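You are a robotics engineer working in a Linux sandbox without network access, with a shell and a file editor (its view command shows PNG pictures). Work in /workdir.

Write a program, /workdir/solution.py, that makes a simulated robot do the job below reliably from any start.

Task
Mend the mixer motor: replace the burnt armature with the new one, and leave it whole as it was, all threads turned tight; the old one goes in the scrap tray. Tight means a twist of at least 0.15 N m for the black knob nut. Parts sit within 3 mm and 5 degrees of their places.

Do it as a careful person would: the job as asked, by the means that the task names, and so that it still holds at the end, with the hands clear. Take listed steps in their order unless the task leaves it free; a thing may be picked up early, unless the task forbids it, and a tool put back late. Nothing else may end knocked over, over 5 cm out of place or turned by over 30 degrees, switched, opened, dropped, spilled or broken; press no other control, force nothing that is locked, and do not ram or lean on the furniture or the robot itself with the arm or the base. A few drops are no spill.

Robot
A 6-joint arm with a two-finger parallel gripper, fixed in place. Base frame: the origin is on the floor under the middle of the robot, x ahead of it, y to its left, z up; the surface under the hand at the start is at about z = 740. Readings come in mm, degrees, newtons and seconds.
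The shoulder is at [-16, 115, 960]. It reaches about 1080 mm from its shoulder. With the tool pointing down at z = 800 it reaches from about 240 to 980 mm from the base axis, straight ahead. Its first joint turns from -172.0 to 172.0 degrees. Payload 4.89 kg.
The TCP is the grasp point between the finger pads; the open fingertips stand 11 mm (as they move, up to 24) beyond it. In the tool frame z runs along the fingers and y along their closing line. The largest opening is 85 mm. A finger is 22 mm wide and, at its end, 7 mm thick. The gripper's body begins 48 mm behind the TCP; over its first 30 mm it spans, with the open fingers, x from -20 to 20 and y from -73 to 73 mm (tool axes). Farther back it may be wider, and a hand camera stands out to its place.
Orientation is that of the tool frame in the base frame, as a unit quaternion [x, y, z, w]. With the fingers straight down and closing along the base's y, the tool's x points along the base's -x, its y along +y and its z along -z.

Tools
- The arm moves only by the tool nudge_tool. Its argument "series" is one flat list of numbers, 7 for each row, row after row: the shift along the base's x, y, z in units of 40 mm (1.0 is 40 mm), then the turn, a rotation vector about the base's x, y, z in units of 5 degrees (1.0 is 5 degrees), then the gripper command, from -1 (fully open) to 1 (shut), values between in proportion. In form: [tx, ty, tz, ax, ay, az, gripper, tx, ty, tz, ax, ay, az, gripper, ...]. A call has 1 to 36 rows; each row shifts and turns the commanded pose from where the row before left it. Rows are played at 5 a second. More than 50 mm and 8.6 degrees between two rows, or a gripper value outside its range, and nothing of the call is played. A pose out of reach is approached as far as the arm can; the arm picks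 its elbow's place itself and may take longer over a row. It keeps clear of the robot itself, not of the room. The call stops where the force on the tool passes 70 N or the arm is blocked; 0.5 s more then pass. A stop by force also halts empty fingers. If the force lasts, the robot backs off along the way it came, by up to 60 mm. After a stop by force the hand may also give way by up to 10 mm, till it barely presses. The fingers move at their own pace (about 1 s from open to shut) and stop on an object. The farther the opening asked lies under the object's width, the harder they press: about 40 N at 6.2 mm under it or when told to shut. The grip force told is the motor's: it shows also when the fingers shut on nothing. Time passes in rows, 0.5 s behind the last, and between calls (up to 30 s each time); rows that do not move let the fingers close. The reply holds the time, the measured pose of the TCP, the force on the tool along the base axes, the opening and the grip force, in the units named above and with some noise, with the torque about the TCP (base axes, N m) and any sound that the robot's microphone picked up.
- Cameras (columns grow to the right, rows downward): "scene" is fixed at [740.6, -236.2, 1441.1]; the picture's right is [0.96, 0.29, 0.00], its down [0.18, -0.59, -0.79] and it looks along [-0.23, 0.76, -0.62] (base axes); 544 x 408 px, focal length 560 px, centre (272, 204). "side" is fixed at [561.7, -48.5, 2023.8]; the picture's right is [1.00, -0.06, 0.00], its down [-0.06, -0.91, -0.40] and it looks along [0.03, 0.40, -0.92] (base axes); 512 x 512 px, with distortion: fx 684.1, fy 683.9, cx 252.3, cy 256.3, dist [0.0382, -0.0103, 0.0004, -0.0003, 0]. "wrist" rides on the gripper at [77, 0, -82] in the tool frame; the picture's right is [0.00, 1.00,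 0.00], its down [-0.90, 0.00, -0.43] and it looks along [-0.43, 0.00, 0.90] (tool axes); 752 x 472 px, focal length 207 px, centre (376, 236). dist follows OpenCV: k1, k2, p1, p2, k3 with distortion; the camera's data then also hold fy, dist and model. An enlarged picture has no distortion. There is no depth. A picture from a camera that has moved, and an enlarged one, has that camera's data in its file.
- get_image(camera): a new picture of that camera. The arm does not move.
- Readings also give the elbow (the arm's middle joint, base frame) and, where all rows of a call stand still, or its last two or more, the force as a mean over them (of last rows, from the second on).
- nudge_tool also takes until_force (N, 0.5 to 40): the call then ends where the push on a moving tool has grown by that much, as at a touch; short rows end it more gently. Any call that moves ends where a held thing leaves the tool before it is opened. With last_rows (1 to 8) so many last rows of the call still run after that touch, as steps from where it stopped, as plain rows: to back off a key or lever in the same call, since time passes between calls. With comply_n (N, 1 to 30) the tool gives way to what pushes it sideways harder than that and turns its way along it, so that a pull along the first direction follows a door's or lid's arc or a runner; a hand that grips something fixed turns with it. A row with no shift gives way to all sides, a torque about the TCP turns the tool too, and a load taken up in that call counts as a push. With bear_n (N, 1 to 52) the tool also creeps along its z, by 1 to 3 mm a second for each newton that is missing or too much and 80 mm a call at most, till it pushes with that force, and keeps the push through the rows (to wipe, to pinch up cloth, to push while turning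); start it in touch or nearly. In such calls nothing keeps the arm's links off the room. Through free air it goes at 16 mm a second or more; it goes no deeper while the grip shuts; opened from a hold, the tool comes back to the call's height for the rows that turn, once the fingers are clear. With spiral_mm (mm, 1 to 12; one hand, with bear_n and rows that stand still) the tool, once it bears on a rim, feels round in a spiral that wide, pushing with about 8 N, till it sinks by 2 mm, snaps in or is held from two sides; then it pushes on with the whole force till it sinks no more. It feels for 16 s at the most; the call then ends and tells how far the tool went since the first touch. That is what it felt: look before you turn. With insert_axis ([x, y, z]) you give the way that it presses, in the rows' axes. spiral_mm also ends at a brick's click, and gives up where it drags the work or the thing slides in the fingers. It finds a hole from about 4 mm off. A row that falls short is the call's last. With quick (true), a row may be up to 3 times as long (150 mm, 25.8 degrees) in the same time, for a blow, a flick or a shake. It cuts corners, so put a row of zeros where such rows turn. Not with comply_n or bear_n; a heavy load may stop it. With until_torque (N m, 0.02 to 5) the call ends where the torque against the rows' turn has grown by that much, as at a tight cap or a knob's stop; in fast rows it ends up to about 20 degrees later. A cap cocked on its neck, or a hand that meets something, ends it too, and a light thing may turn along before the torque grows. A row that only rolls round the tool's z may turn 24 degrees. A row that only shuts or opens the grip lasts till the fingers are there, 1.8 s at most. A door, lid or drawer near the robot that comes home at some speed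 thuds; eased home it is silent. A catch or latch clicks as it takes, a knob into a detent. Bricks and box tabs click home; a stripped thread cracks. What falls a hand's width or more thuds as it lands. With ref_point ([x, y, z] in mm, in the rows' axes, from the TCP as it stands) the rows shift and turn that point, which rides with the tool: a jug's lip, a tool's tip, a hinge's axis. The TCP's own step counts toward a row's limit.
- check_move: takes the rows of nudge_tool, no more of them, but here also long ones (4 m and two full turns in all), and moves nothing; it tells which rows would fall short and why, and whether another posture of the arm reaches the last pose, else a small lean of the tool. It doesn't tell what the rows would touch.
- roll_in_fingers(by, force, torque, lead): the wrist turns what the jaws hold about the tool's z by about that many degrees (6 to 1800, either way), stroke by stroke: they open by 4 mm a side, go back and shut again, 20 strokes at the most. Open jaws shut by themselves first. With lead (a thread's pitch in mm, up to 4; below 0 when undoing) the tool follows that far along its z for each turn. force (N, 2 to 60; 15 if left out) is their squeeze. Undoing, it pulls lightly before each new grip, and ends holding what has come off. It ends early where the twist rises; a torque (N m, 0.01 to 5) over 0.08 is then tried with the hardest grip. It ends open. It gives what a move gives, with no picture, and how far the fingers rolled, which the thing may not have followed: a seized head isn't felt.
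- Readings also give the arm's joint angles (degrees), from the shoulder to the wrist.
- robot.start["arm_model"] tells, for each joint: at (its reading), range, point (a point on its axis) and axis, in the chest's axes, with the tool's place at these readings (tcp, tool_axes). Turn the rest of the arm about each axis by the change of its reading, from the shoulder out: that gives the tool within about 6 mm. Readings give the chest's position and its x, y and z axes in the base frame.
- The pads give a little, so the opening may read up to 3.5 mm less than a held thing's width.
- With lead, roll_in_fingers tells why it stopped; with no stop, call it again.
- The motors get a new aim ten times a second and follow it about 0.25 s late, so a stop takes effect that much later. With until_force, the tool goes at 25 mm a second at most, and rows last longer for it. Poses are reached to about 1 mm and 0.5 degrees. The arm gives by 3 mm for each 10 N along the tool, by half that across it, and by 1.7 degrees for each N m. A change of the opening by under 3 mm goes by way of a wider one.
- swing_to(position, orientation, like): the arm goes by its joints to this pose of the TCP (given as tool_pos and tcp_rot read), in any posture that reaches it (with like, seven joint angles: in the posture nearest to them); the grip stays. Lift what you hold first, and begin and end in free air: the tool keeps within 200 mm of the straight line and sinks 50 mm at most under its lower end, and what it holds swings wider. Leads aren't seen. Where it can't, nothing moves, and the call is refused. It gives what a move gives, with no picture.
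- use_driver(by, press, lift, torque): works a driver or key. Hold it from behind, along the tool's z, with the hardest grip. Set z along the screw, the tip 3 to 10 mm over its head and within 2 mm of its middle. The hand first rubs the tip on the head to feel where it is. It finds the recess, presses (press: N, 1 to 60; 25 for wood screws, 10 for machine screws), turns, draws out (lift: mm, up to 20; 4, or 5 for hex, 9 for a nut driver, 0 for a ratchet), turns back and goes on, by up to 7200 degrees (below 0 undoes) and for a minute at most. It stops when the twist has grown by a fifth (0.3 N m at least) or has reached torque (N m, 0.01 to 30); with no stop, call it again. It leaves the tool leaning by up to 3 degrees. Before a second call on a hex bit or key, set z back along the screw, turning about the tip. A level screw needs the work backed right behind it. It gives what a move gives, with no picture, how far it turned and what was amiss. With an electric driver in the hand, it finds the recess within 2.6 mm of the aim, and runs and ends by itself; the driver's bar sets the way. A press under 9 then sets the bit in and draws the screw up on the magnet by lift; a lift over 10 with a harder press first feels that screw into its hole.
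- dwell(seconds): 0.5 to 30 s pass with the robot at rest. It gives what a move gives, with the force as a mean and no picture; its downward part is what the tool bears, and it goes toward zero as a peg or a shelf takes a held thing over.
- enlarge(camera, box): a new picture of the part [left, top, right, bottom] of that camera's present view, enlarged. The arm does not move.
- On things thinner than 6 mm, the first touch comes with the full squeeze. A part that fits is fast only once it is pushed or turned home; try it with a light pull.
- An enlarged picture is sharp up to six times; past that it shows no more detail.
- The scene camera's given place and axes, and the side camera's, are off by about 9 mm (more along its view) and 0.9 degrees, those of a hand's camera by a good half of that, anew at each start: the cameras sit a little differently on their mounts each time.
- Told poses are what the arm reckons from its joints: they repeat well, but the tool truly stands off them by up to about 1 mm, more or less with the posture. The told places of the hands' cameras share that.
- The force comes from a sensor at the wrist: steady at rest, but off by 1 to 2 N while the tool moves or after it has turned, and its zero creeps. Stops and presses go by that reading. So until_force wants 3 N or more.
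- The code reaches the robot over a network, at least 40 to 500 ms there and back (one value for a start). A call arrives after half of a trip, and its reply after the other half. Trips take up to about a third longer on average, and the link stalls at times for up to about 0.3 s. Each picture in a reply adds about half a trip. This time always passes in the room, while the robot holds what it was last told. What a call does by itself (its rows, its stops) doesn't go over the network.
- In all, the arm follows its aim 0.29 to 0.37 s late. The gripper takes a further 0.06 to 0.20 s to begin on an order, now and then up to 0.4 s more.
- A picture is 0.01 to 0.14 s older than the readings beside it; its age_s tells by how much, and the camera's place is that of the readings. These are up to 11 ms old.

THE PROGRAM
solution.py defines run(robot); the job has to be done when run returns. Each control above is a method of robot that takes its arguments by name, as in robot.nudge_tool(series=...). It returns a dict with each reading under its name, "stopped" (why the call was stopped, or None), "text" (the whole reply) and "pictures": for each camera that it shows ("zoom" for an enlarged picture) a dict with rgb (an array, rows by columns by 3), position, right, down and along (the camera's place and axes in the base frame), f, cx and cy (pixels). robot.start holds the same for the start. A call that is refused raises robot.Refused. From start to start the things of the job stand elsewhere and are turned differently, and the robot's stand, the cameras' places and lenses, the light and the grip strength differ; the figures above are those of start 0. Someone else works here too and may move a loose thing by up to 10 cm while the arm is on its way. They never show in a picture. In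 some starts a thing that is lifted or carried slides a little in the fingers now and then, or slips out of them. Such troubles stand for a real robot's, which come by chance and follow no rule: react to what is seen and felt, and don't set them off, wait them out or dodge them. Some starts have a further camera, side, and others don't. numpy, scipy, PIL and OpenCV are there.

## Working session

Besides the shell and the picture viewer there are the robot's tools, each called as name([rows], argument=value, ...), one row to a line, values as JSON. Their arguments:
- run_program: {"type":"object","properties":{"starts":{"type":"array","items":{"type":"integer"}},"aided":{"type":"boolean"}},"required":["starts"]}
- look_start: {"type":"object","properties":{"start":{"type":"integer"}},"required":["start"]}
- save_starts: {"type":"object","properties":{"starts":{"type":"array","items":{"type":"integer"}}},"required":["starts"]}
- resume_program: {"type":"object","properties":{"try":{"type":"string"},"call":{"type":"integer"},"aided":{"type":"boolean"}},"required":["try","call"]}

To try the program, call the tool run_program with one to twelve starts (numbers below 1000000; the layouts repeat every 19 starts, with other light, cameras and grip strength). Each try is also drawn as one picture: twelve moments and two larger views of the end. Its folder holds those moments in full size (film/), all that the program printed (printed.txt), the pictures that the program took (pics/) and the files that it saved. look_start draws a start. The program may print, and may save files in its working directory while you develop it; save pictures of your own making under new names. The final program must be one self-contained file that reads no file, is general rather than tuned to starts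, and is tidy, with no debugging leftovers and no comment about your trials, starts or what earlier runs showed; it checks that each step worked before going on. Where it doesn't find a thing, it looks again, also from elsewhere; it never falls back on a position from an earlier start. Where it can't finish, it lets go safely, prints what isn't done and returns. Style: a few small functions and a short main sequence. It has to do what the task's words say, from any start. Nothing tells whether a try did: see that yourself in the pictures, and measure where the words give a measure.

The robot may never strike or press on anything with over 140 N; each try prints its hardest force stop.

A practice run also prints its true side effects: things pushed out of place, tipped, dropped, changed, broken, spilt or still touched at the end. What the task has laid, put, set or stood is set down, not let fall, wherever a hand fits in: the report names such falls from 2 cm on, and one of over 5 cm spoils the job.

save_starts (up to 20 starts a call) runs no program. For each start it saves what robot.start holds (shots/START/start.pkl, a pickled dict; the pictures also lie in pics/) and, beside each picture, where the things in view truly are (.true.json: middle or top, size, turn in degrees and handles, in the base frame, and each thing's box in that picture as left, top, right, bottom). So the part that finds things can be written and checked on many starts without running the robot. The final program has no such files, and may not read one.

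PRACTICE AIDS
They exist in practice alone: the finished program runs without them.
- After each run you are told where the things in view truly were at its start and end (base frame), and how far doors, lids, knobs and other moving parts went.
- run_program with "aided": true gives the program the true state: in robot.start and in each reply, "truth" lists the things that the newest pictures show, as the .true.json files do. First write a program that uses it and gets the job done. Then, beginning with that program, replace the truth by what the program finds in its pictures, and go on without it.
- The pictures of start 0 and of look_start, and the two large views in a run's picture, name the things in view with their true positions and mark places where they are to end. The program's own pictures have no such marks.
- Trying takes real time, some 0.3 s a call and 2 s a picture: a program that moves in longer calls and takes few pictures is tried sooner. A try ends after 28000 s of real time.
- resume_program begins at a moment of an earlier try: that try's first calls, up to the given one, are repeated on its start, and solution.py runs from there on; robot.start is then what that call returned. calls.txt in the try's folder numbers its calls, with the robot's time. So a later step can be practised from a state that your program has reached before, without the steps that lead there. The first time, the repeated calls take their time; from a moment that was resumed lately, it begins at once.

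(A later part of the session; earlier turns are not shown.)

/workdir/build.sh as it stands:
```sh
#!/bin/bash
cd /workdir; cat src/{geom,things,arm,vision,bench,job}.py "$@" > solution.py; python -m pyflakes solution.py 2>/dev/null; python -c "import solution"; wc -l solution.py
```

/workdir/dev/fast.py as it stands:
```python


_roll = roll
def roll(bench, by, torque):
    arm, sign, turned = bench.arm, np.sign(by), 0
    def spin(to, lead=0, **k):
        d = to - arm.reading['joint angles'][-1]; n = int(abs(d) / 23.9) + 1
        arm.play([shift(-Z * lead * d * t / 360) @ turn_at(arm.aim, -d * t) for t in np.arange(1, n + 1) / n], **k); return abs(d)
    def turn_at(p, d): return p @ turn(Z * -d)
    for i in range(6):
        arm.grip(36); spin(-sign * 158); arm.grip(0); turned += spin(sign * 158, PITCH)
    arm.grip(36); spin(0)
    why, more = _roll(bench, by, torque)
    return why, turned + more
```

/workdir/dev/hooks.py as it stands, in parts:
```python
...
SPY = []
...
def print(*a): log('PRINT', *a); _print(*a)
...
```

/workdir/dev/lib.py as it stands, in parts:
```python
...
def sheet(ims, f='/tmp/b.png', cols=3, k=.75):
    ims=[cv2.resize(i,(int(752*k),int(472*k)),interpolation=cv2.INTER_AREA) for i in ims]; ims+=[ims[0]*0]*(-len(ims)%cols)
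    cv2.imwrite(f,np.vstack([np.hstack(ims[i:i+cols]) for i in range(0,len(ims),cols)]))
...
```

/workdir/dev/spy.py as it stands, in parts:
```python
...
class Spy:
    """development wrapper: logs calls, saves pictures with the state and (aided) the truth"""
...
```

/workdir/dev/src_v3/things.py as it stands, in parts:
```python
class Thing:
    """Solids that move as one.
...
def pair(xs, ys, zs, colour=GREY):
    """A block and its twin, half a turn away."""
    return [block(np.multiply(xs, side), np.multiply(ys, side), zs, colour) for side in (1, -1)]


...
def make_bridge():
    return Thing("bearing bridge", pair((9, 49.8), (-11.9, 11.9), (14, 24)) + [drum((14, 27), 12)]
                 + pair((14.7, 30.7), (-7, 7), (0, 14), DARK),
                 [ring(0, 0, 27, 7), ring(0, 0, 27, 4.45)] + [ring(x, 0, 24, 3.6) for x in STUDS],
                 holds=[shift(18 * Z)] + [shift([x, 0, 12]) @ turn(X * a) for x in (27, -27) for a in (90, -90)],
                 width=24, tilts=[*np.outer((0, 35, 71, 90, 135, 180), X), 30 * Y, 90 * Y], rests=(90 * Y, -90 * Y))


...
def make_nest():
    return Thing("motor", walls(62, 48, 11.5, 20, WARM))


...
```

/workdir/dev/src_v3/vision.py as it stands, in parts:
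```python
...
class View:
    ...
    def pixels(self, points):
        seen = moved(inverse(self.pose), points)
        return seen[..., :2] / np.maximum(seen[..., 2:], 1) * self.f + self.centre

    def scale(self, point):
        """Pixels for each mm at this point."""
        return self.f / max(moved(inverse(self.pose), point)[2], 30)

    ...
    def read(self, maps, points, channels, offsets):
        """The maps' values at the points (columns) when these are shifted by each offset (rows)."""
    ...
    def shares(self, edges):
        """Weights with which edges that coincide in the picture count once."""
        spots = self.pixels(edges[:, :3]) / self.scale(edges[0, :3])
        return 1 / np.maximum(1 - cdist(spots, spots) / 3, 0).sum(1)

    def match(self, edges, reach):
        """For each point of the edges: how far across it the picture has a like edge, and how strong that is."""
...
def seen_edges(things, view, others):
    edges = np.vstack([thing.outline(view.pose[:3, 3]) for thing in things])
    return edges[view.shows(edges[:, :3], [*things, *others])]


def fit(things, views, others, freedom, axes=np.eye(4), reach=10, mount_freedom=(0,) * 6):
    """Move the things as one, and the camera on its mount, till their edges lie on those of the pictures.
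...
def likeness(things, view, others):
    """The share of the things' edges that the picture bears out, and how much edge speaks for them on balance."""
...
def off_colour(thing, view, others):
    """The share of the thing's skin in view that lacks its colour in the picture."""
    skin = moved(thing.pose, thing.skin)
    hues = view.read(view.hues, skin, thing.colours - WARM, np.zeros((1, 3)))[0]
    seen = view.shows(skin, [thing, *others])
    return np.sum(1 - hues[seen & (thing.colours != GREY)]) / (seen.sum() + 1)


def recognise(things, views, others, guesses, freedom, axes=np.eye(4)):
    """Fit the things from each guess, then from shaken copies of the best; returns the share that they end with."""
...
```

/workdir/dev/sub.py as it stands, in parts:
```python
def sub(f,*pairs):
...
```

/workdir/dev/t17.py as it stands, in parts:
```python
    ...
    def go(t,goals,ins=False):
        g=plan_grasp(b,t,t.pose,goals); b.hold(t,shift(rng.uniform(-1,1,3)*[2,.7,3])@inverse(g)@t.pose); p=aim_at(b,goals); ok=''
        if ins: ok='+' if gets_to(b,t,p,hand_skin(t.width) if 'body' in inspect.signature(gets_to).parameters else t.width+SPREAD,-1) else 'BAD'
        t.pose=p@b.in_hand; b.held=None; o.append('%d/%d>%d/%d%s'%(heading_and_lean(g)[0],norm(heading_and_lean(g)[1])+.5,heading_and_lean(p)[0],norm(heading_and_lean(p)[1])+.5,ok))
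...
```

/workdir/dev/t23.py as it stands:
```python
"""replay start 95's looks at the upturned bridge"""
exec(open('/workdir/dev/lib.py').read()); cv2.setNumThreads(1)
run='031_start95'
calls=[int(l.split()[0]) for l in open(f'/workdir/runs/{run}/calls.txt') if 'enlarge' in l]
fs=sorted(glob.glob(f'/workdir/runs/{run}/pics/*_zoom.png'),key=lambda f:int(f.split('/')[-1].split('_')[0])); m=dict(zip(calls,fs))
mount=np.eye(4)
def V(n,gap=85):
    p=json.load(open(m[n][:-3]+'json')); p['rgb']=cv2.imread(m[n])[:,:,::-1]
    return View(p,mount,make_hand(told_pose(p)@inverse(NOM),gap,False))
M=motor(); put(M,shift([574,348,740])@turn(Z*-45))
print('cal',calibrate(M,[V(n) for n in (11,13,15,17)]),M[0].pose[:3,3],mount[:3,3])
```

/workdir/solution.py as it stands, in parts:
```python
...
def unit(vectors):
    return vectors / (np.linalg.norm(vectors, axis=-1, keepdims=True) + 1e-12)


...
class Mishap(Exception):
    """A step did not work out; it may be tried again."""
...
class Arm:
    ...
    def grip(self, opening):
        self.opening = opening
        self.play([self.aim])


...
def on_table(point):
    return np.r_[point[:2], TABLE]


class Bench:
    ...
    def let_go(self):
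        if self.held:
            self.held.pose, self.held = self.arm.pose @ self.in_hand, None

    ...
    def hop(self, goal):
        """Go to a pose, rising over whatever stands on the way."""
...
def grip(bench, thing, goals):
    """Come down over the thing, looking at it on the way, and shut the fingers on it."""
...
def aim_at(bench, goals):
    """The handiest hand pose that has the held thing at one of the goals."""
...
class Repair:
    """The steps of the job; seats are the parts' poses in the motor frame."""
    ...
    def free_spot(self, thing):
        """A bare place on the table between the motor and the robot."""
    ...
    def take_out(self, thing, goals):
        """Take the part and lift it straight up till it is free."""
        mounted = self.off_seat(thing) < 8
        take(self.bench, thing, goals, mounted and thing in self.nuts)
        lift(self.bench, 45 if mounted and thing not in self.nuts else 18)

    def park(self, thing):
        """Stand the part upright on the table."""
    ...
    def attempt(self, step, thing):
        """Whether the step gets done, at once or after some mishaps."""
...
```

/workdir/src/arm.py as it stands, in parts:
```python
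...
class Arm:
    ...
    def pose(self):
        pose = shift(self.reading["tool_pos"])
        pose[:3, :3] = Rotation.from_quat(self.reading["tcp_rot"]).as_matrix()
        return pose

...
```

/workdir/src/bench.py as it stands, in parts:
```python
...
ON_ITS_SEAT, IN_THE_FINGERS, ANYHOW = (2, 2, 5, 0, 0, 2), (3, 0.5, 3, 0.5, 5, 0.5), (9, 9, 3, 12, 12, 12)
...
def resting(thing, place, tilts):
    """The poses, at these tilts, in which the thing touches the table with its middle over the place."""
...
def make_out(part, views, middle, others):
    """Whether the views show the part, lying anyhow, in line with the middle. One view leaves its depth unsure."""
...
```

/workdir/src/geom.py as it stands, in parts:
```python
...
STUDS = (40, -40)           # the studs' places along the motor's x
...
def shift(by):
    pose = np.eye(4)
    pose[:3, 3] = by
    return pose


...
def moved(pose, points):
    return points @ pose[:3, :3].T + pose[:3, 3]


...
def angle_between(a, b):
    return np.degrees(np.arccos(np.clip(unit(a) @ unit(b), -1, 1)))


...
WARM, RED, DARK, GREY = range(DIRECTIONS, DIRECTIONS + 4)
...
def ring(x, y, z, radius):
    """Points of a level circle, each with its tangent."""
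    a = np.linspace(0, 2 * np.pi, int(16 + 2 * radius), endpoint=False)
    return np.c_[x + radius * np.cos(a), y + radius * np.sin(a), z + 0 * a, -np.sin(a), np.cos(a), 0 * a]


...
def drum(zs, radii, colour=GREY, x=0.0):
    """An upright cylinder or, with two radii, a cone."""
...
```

View /tmp/b.png

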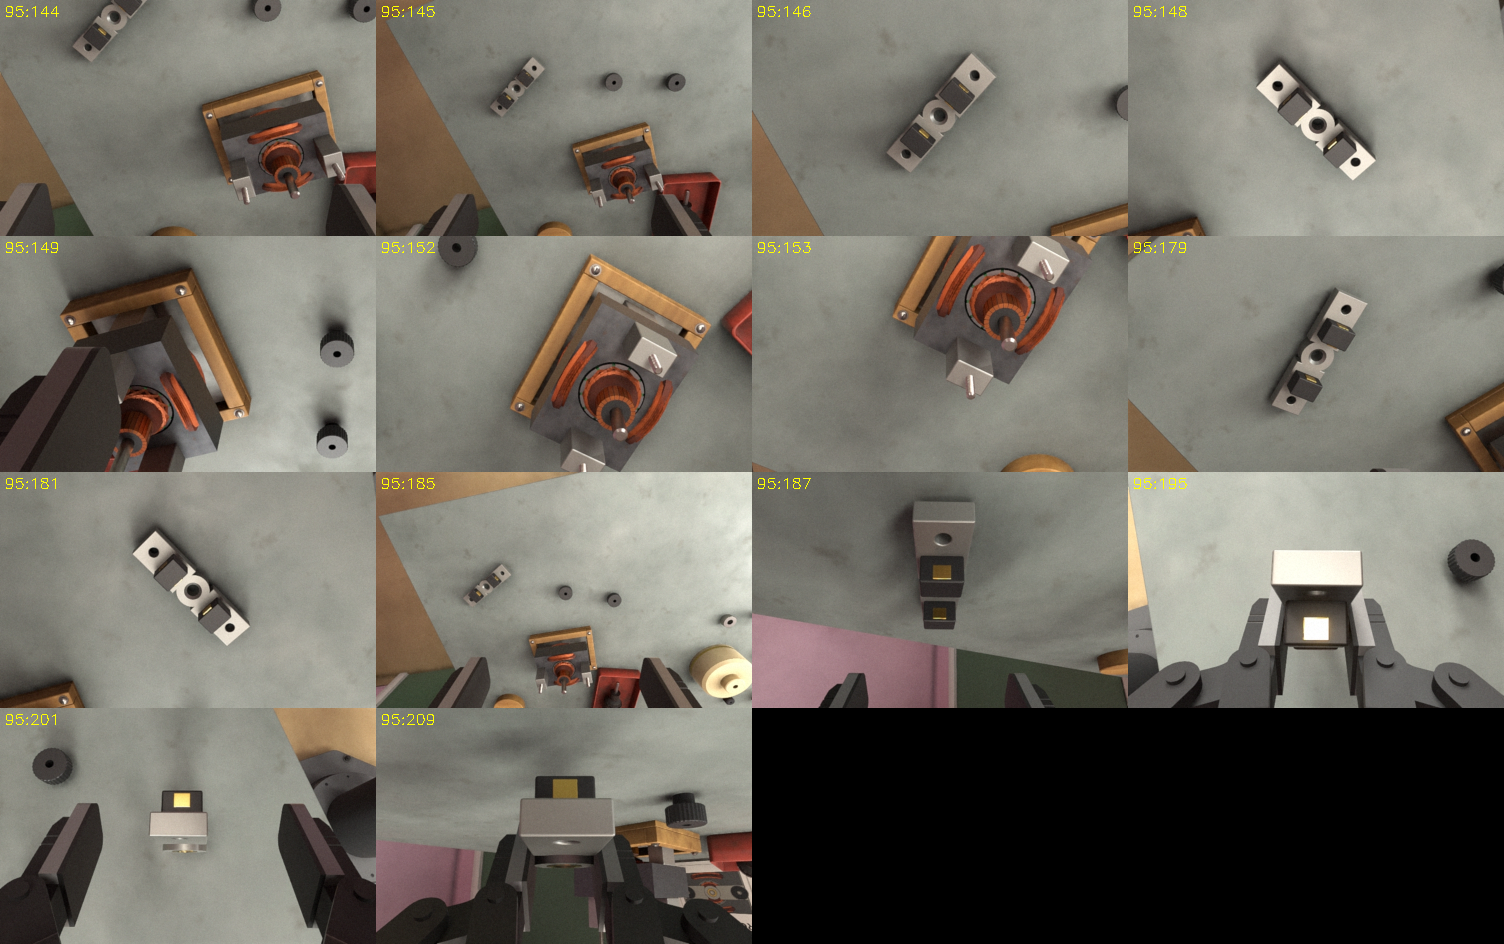

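```bash
cd /workdir && cat >> dev/t23.py <<'EOF'
nest=make_nest(); nest.pose=M[0].pose; M[2].pose=shift([426,356,740]); M[3].pose=shift([465,275,740]); others=[nest,M[0],*M[2:]]; b=M[1]; ims=[]
for pair_ in ((146,148),(179,181)):
    views=[V(n) for n in pair_]; v=views[0]; ray=v.pose[:3,:3]@np.r_[(v.size/2-v.centre)/v.f,1]; mid=v.pose[:3,3]+ray*(754-v.pose[2,3])/ray[2]
    for k in (1,2):
        ok=make_out(b,views[:k],mid,others); mid=b.middle
        print(pair_,k,ok,np.array([likeness([b],w,others) for w in views[:k]]).ravel(),np.array([off_colour(b,w,others) for w in views[:k]]),mid,angle_between(Z,b.pose[:3,2]),moved(b.pose,b.skin)[:,2].min())
    for w in views:
        big=cv2.resize(w.rgb[:,:,::-1].astype(np.uint8),None,fx=2,fy=2,interpolation=cv2.INTER_CUBIC); e=seen_edges([b],w,others); s=w.match(e,np.clip(0.5*w.scale(b.middle),1,3))[1]
        for a,q in zip(w.pixels(e[:,:3])*2+.5,s): cv2.circle(big,(int(a[0]*16),int(a[1]*16)),16,(0,255,0) if q>.2 else (0,0,255),-1,cv2.LINE_AA,4)
        x,y=(2*w.pixels(b.middle)).astype(int); ims.append(big[y-260:y+260,x-414:x+414])
sheet(ims,cols=2,k=1)
EOF
export OMP_NUM_THREADS=1 OPENBLAS_NUM_THREADS=1; python dev/t23.py
```

```text
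cal 0.8238783750553246 [573.8  347.81 740.  ] [-0.86  0.48 -3.91]
(146, 148) 1 True [ 0.86 58.55] [0.] [537.08 153.09 740.63] 1.8127042438078715 726.3294900956294
(146, 148) 2 False [ 0.82 53.78  0.72 45.16] [0. 0.] [536.25 153.17 743.06] 0.19909697356899436 729.4839997663904
(179, 181) 1 True [ 0.67 43.82] [0.07] [539.34 155.09 747.69] 178.25303902303187 733.8764078915093
(179, 181) 2 True [ 0.64 38.97  0.65 38.14] [0.1  0.12] [536.27 153.18 754.26] 179.63677724491387 740.6914330764617
```

View /tmp/b.png

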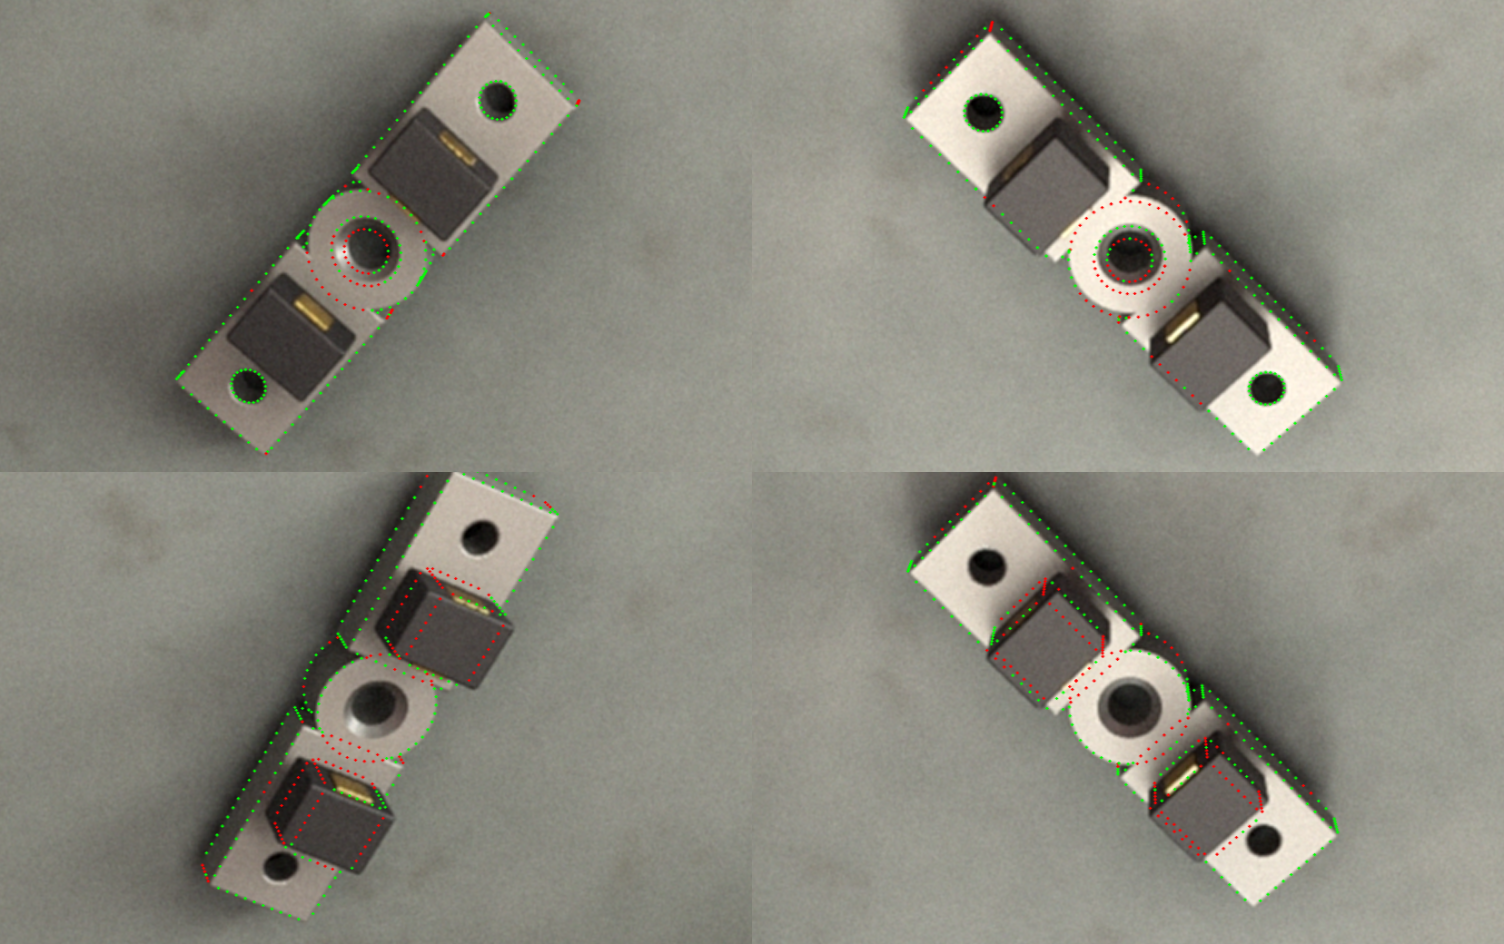

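```bash
cd /workdir && cat > /tmp/a.py <<'EOF'
exec(open('/workdir/dev/t23.py').read().split('nest=make_nest')[0])
views=[V(n) for n in (146,148,179,181)]
def B(x0,x1,hy,z0,r,rs):
    return Thing("bearing bridge", pair((9, 49.8), (-11.9, 11.9), (14, 24)) + [drum((14, 27), 12)] + pair((x0, x1), (-hy, hy), (z0, 14), DARK),
                 [ring(0, 0, 27, 7), ring(0, 0, 27, 4.45), ring(0,0,14,r)] + [ring(x, 0, z, rs) for x in STUDS for z in (14,24)])
p=[15.5,30,9,0,6.2,3.6]; b=B(*p)
print(recognise([b],views,[],resting(b,np.array([536.3,153.2,754]),[180*X]),ANYHOW)); P=b.pose
def score(p):
    b=B(*p); b.pose=P; s=0
    for w in views:
        e=seen_edges([b],w,[]); o,st=w.match(e,2); s+=(np.minimum(3*st,1)*np.exp(-(o/.7)**2)-.3)@w.shares(e)
    return s
for it in range(3):
    for i in range(6):
        c=[p[:i]+[round(p[i]+d,2)]+p[i+1:] for d in np.arange(-1.6,1.61,.2)]; p=max(c,key=score)
    b=B(*p); b.pose=P; fit([b],views,[],ANYHOW,reach=3); P=b.pose; print(np.array(p),score(p),np.array([likeness([b],w,[])[0] for w in views]),b.middle)
EOF
export OMP_NUM_THREADS=1 OPENBLAS_NUM_THREADS=1; python /tmp/a.py
```

```text
cal 0.8238783750553246 [573.8  347.81 740.  ] [-0.86  0.48 -3.91]
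0.7960930950993982
[15.3 29.6  9.4 -0.6  6.4  3.4] 180.80888834135598 [0.82 0.88 0.89 0.88] [536.28 153.05 754.7 ]
[15.3 29.6  9.6 -0.4  6.4  3.4] 198.75459022859843 [0.86 0.89 0.89 0.88] [536.29 153.09 754.59]
[15.3 29.6  9.6 -0.2  6.4  3.4] 199.768031465984 [0.87 0.89 0.88 0.88] [536.3  153.08 754.53]
```

```bash
cd /workdir && python - <<'EOF'
exec(open('dev/sub.py').read())
sub('src/things.py',
 ('''                 + pair((14.7, 30.7), (-7, 7), (0, 14), DARK),
                 [ring(0, 0, 27, 7), ring(0, 0, 27, 4.45)] + [ring(x, 0, 24, 3.6) for x in STUDS],
''','''                 + pair((15.3, 29.6), (-9.6, 9.6), (0, 14), DARK),
                 [ring(0, 0, 27, 7), ring(0, 0, 27, 4.45), ring(0, 0, 14, 6.4)]
                 + [ring(x, 0, z, 3.6) for x in STUDS for z in (14, 24)],
'''))
EOF
./build.sh; cat dev/t17.py; export OMP_NUM_THREADS=1 OPENBLAS_NUM_THREADS=1; python dev/t23.py; timeout 470 python dev/t20.py bridge | cut -c1-110; grep beari /tmp/k_new.txt | awk -F'|' '{split($3,a," "); printf "%s ", a[2]}'
```

```text
1225 solution.py
"""nominal planning sequence on all layouts: t17.py SRCDIR"""
import sys
exec(open('/workdir/dev/lib.py').read().replace('/workdir/src/','/workdir/%s/'%sys.argv[1]).replace('is_round','round' if '018' in sys.argv[1] else 'is_round')); cv2.setNumThreads(1)
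src=open('/workdir/dev/t14.py').read(); exec(src[src.index('class R'):src.index('def one')])
import inspect
def one(s):
    j,b=world(s); rng=np.random.default_rng(s); o=[]
    for t in j.nuts: t.pose=j.frame.pose@j.seats[t]
    j.new.pose=j.stand.pose@shift(6*Z); b.things+=[j.old,j.new,j.bridge,*j.nuts]
    def go(t,goals,ins=False):
        g=plan_grasp(b,t,t.pose,goals); b.hold(t,shift(rng.uniform(-1,1,3)*[2,.7,3])@inverse(g)@t.pose); p=aim_at(b,goals); ok=''
        if ins: ok='+' if gets_to(b,t,p,hand_skin(t.width) if 'body' in inspect.signature(gets_to).parameters else t.width+SPREAD,-1) else 'BAD'
        t.pose=p@b.in_hand; b.held=None; o.append('%d/%d>%d/%d%s'%(heading_and_lean(g)[0],norm(heading_and_lean(g)[1])+.5,heading_and_lean(p)[0],norm(heading_and_lean(p)[1])+.5,ok))
    for t,xy in ((j.nuts[0],(0,-130)),(j.nuts[1],(-90,-110)),(j.bridge,(110,-170))): go(t,resting(t,moved(j.frame.pose,np.array([*xy,0.])),[0*X]))
    go(j.old,slanted(j.tray.pose)); j.old.pose=j.tray.pose@shift([-57,0,23])@turn(90*Y)
    for t in (j.new,j.bridge,*j.nuts): go(t,[j.frame.pose@shift(5*Z*(t in j.nuts))@j.seats[t]],True)
    return '%2d '%s+' '.join(o)
from multiprocessing import Pool
with Pool(2) as p: print('\n'.join(p.map(one,range(0,19,int(sys.argv[2])))))
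cal 0.8232892771465196 [573.8 347.8 740. ] [-0.85  0.48 -3.9 ]
(146, 148) 1 True [ 0.89 77.21] [0.03] [536.64 153.16 753.68] 179.7638976447778 740.1453606169222
(146, 148) 2 True [ 0.88 74.98  0.89 87.16] [0.04 0.14] [536.32 153.11 754.51] 179.93685743801913 740.9990349144192
(179, 181) 1 True [ 0.89 93.25] [0.04] [536.69 153.29 753.67] 179.67135859945924 740.1104872656135
(179, 181) 2 True [ 0.88 90.83  0.88 84.85] [0.04 0.14] [536.32 153.03 754.55] 179.87106506544578 741.0292344206579
  17/0:205 beari -- | 1 l0.50 c0.07 | 0 l0.00 c0.00 29s
  17/0:209 beari T0 | 1 l0.94 c0.00 e3.3 dt2 | 1 l0.88 c0.00 e0.9 dt0 31s
  17/18:184 beari T90 | 1 l0.84 c0.04 e1.7 dt0 | 1 l0.82 c0.06 e0.8 dt0 34s
  17/18:208 beari T90 | 1 l0.83 c0.05 e5.3 dt-0 | 1 l0.82 c0.11 e0.7 dt-0 34s
  17/18:223 beari T90 | 1 l0.82 c0.06 e4.2 dt-0 | 1 l0.81 c0.11 e0.6 dt-0 33s
  17/18:240 beari T90 | 1 l0.86 c0.02 e1.8 dt0 | 1 l0.85 c0.04 e1.3 dt-0 33s
  17/18:268 beari T90 | 1 l0.91 c0.11 e3.0 dt6 | 1 l0.85 c0.11 e0.7 dt0 31s
  17/18:292 beari T90 | 1 l0.82 c0.05 e4.5 dt-0 | 1 l0.82 c0.09 e0.5 dt-0 30s
  17/18:322 beari T90 | 1 l0.89 c0.06 e5.3 dt-0 | 1 l0.87 c0.06 e0.7 dt-0 28s
  17/2:126 beari T0 | 1 l0.92 c0.00 e1.7 dt1 | 1 l0.92 c0.00 e1.3 dt1 28s
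  17/2:257 beari T0 | 1 l0.89 c0.00 e2.9 dt7 | 1 l0.87 c0.00 e1.7 dt1 24s
  18/11:127 beari -- | 1 l0.54 c0.03 | 0 l0.54 c0.01 25s
  18/11:131 beari T0 | 1 l0.92 c0.00 e3.2 dt1 | 1 l0.87 c0.00 e1.6 dt1 27s
  18/11:268 beari T0 | 1 l0.94 c0.00 e2.5 dt1 | 1 l0.92 c0.00 e1.9 dt1 25s
  18/5:203 beari T0 | 1 l0.98 c0.00 e3.1 dt3 | 1 l0.88 c0.00 e1.2 dt2 24s
  18/7:173 beari T180 | 1 l0.93 c0.15 e1.4 dt-0 | 1 l0.88 c0.15 e0.7 dt-0 25s
  18/7:323 beari T4 | 1 l0.95 c0.00 e2.6 dt1 | 1 l0.84 c0.00 e0.8 dt0 55s
 l0.88 l0.76 l0.68 l0.67 l0.79 l0.78 l0.69 l0.70 l0.93 l0.87 l0.55 l0.87 l0.92 l0.88 l0.68 l0.85 
```

```bash
cd /workdir && cp solution.py dev/solution_v6.py; export OMP_NUM_THREADS=1 OPENBLAS_NUM_THREADS=1; python dev/t17.py src 1 > /tmp/p1; python dev/t17.py dev/src_v3 1 > /tmp/p0; wc -l /tmp/p1; diff /tmp/p0 /tmp/p1; grep -c BAD /tmp/p1; cat > dev/drops2.py <<'EOF'


# practice only: tip the bridge over on the table, to exercise finding it and turning it back
def run(robot):
    SPY.append(Spy(robot)); job = Repair(SPY[0]); bench = job.bench; arm = bench.arm
    job.attempt(job.survey, job.frame)
    for part in (*job.nuts, job.bridge): job.attempt(job.park, part)
    for i in range(2):
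        todo = [1]
        def tip_then_park(thing):
            if todo:
                spot = job.free_spot(thing); goals = resting(thing, spot + 25 * unit(spot - on_table(job.frame.middle)), [[115 * Y, -115 * Y], [60 * X, -60 * X, 112 * Y]][i])
                job.take_out(thing, goals); bench.hop(shift(25 * Z) @ aim_at(bench, goals)); arm.go(shift(-22 * Z) @ arm.aim, step=10)
                todo.pop(); bench.let_go(); arm.grip(60); arm.go(arm.aim @ shift(-40 * Z)); raise Mishap('practice tip')
            job.park(thing)
        if not job.attempt(tip_then_park, job.bridge): print('GAVE UP'); break
    job.attempt(job.withdraw, job.frame)
EOF
./build.sh dev/spy.py dev/hooks.py dev/fast.py dev/drops2.py
```

```text
19 /tmp/p1
0
1313 solution.py
```

run_program(starts=[95,91,99], aided=true)

```text
start 95: the program ran to its end; ended at 755 s after 322 calls; force stops 0; side effects: none; picture: runs/034_start95/film.png
truly, at the start (base frame, mm): new armature middle [781.0, 332.0, 803.0], turned -63.0 degrees; bearing bridge middle [574.0, 348.0, 837.0], turned -45.0 degrees; black knob nut middle [546.0, 376.0, 858.0], turned -45.0 degrees; black knob nut middle [602.0, 320.0, 858.0], turned -45.0 degrees; burnt armature middle [574.0, 348.0, 807.0], turned -45.0 degrees; mixer scrap top [617.0, 518.0, 744.0], turned 121.0 degrees; mixer motor frame middle [574.0, 348.0, 802.0], turned -45.0 degrees
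truly, at the end (base frame, mm): new armature middle [781.0, 332.0, 803.0], turned -63.0 degrees; bearing bridge middle [455.0, 220.0, 753.0], turned 117.0 degrees; black knob nut middle [427.0, 345.0, 750.0], turned -124.0 degrees; black knob nut middle [466.0, 275.0, 750.0], turned -115.0 degrees; burnt armature middle [574.0, 348.0, 807.0], turned -45.0 degrees; mixer scrap top [617.0, 518.0, 744.0], turned 121.0 degrees; mixer motor frame middle [573.0, 348.0, 802.0], turned -45.0 degrees; scrap tray middle [617.0, 518.0, 755.0], turned 121.0 degrees; armature stand middle [781.0, 332.0, 749.0], turned -63.0 degrees; canopy middle [419.0, 638.0, 774.0], turned -45.0 degrees; lock nut middle [334.0, 567.0, 747.0], turned -45.0 degrees
Trouble in 'tip_then_park the bearing bridge': practice tip
Trouble in 'tip_then_park the bearing bridge': practice tip
Trouble in 'tip_then_park the bearing bridge': the bearing bridge is no longer where it was

start 91: the program ran to its end; ended at 842 s after 367 calls; force stops 0; side effects: none; picture: runs/034_start91/film.png
truly, at the start (base frame, mm): new armature middle [652.0, 345.0, 803.0], turned -43.0 degrees; bearing bridge middle [503.0, 348.0, 837.0], turned -45.0 degrees; black knob nut middle [475.0, 376.0, 858.0], turned -45.0 degrees; black knob nut middle [532.0, 320.0, 858.0], turned -45.0 degrees; burnt armature middle [503.0, 348.0, 807.0], turned -45.0 degrees; mixer scrap top [568.0, 507.0, 744.0], turned -46.0 degrees
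truly, at the end (base frame, mm): new armature middle [652.0, 345.0, 803.0], turned -43.0 degrees; bearing bridge middle [501.0, 177.0, 753.0], turned 93.0 degrees; black knob nut middle [360.0, 336.0, 750.0], turned -94.0 degrees; black knob nut middle [400.0, 266.0, 750.0], turned -119.0 degrees; burnt armature middle [503.0, 348.0, 807.0], turned -45.0 degrees; mixer scrap top [568.0, 507.0, 744.0], turned -46.0 degrees; mixer motor frame middle [503.0, 348.0, 802.0], turned -45.0 degrees; armature stand middle [652.0, 345.0, 749.0], turned -43.0 degrees; scrap tray middle [568.0, 507.0, 755.0], turned -46.0 degrees; canopy middle [348.0, 638.0, 774.0], turned -45.0 degrees; lock nut middle [263.0, 567.0, 747.0], turned -45.0 degrees
Trouble in 'tip_then_park the bearing bridge': practice tip
Trouble in 'tip_then_park the bearing bridge': the way leads out of reach
Trouble in 'tip_then_park the bearing bridge': the hand can't get the bearing bridge to its place
Trouble in 'tip_then_park the bearing bridge': practice tip

start 99: the program ran to its end; ended at 1194 s after 462 calls; force stops 0; side effects: none; picture: runs/034_start99/film.png
truly, at the start (base frame, mm): new armature middle [669.0, 377.0, 803.0], turned -77.0 degrees; bearing bridge middle [468.0, 383.0, 837.0], turned -45.0 degrees; black knob nut middle [440.0, 412.0, 858.0], turned -45.0 degrees; black knob nut middle [496.0, 355.0, 858.0], turned -45.0 degrees; burnt armature middle [468.0, 383.0, 807.0], turned -45.0 degrees; mixer scrap top [498.0, 594.0, 744.0], turned -15.0 degrees; mixer motor frame middle [468.0, 383.0, 802.0], turned -45.0 degrees; lock nut middle [228.0, 602.0, 747.0], turned -45.0 degrees
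truly, at the end (base frame, mm): new armature middle [669.0, 377.0, 803.0], turned -77.0 degrees; bearing bridge middle [474.0, 213.0, 753.0], turned 127.0 degrees; black knob nut middle [323.0, 364.0, 750.0], turned -120.0 degrees; black knob nut middle [346.0, 271.0, 750.0], turned -99.0 degrees; burnt armature middle [469.0, 383.0, 807.0], turned -45.0 degrees; mixer scrap top [498.0, 594.0, 744.0], turned -15.0 degrees; mixer motor frame middle [469.0, 383.0, 802.0], turned -45.0 degrees; armature stand middle [669.0, 377.0, 749.0], turned -77.0 degrees; scrap tray middle [498.0, 594.0, 755.0], turned -15.0 degrees; canopy middle [313.0, 673.0, 774.0], turned -45.0 degrees; lock nut middle [228.0, 602.0, 747.0], turned -45.0 degrees
Trouble in 'tip_then_park the bearing bridge': practice tip
Trouble in 'tip_then_park the bearing bridge': the way leads out of reach
Trouble in 'tip_then_park the bearing bridge': the hand can't get the bearing bridge to its place
Trouble in 'tip_then_park the bearing bridge': the bearing bridge is no longer where it was
Trouble in 'tip_then_park the bearing bridge': the way leads out of reach
Trouble in 'tip_then_park the bearing bridge': the bearing bridge is no longer where it was
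Trouble in 'tip_then_park the bearing bridge': practice tip
Trouble in 'tip_then_park the bearing bridge': the bearing bridge is no longer where it was
```

```bash
cd /workdir && ./build.sh && cmp solution.py dev/solution_v6.py && wc -l solution.py && python -c "import ast;ast.parse(open('solution.py').read())" && awk 'length>120' solution.py | wc -l
```

```text
1225 solution.py
1225 solution.py
0
```

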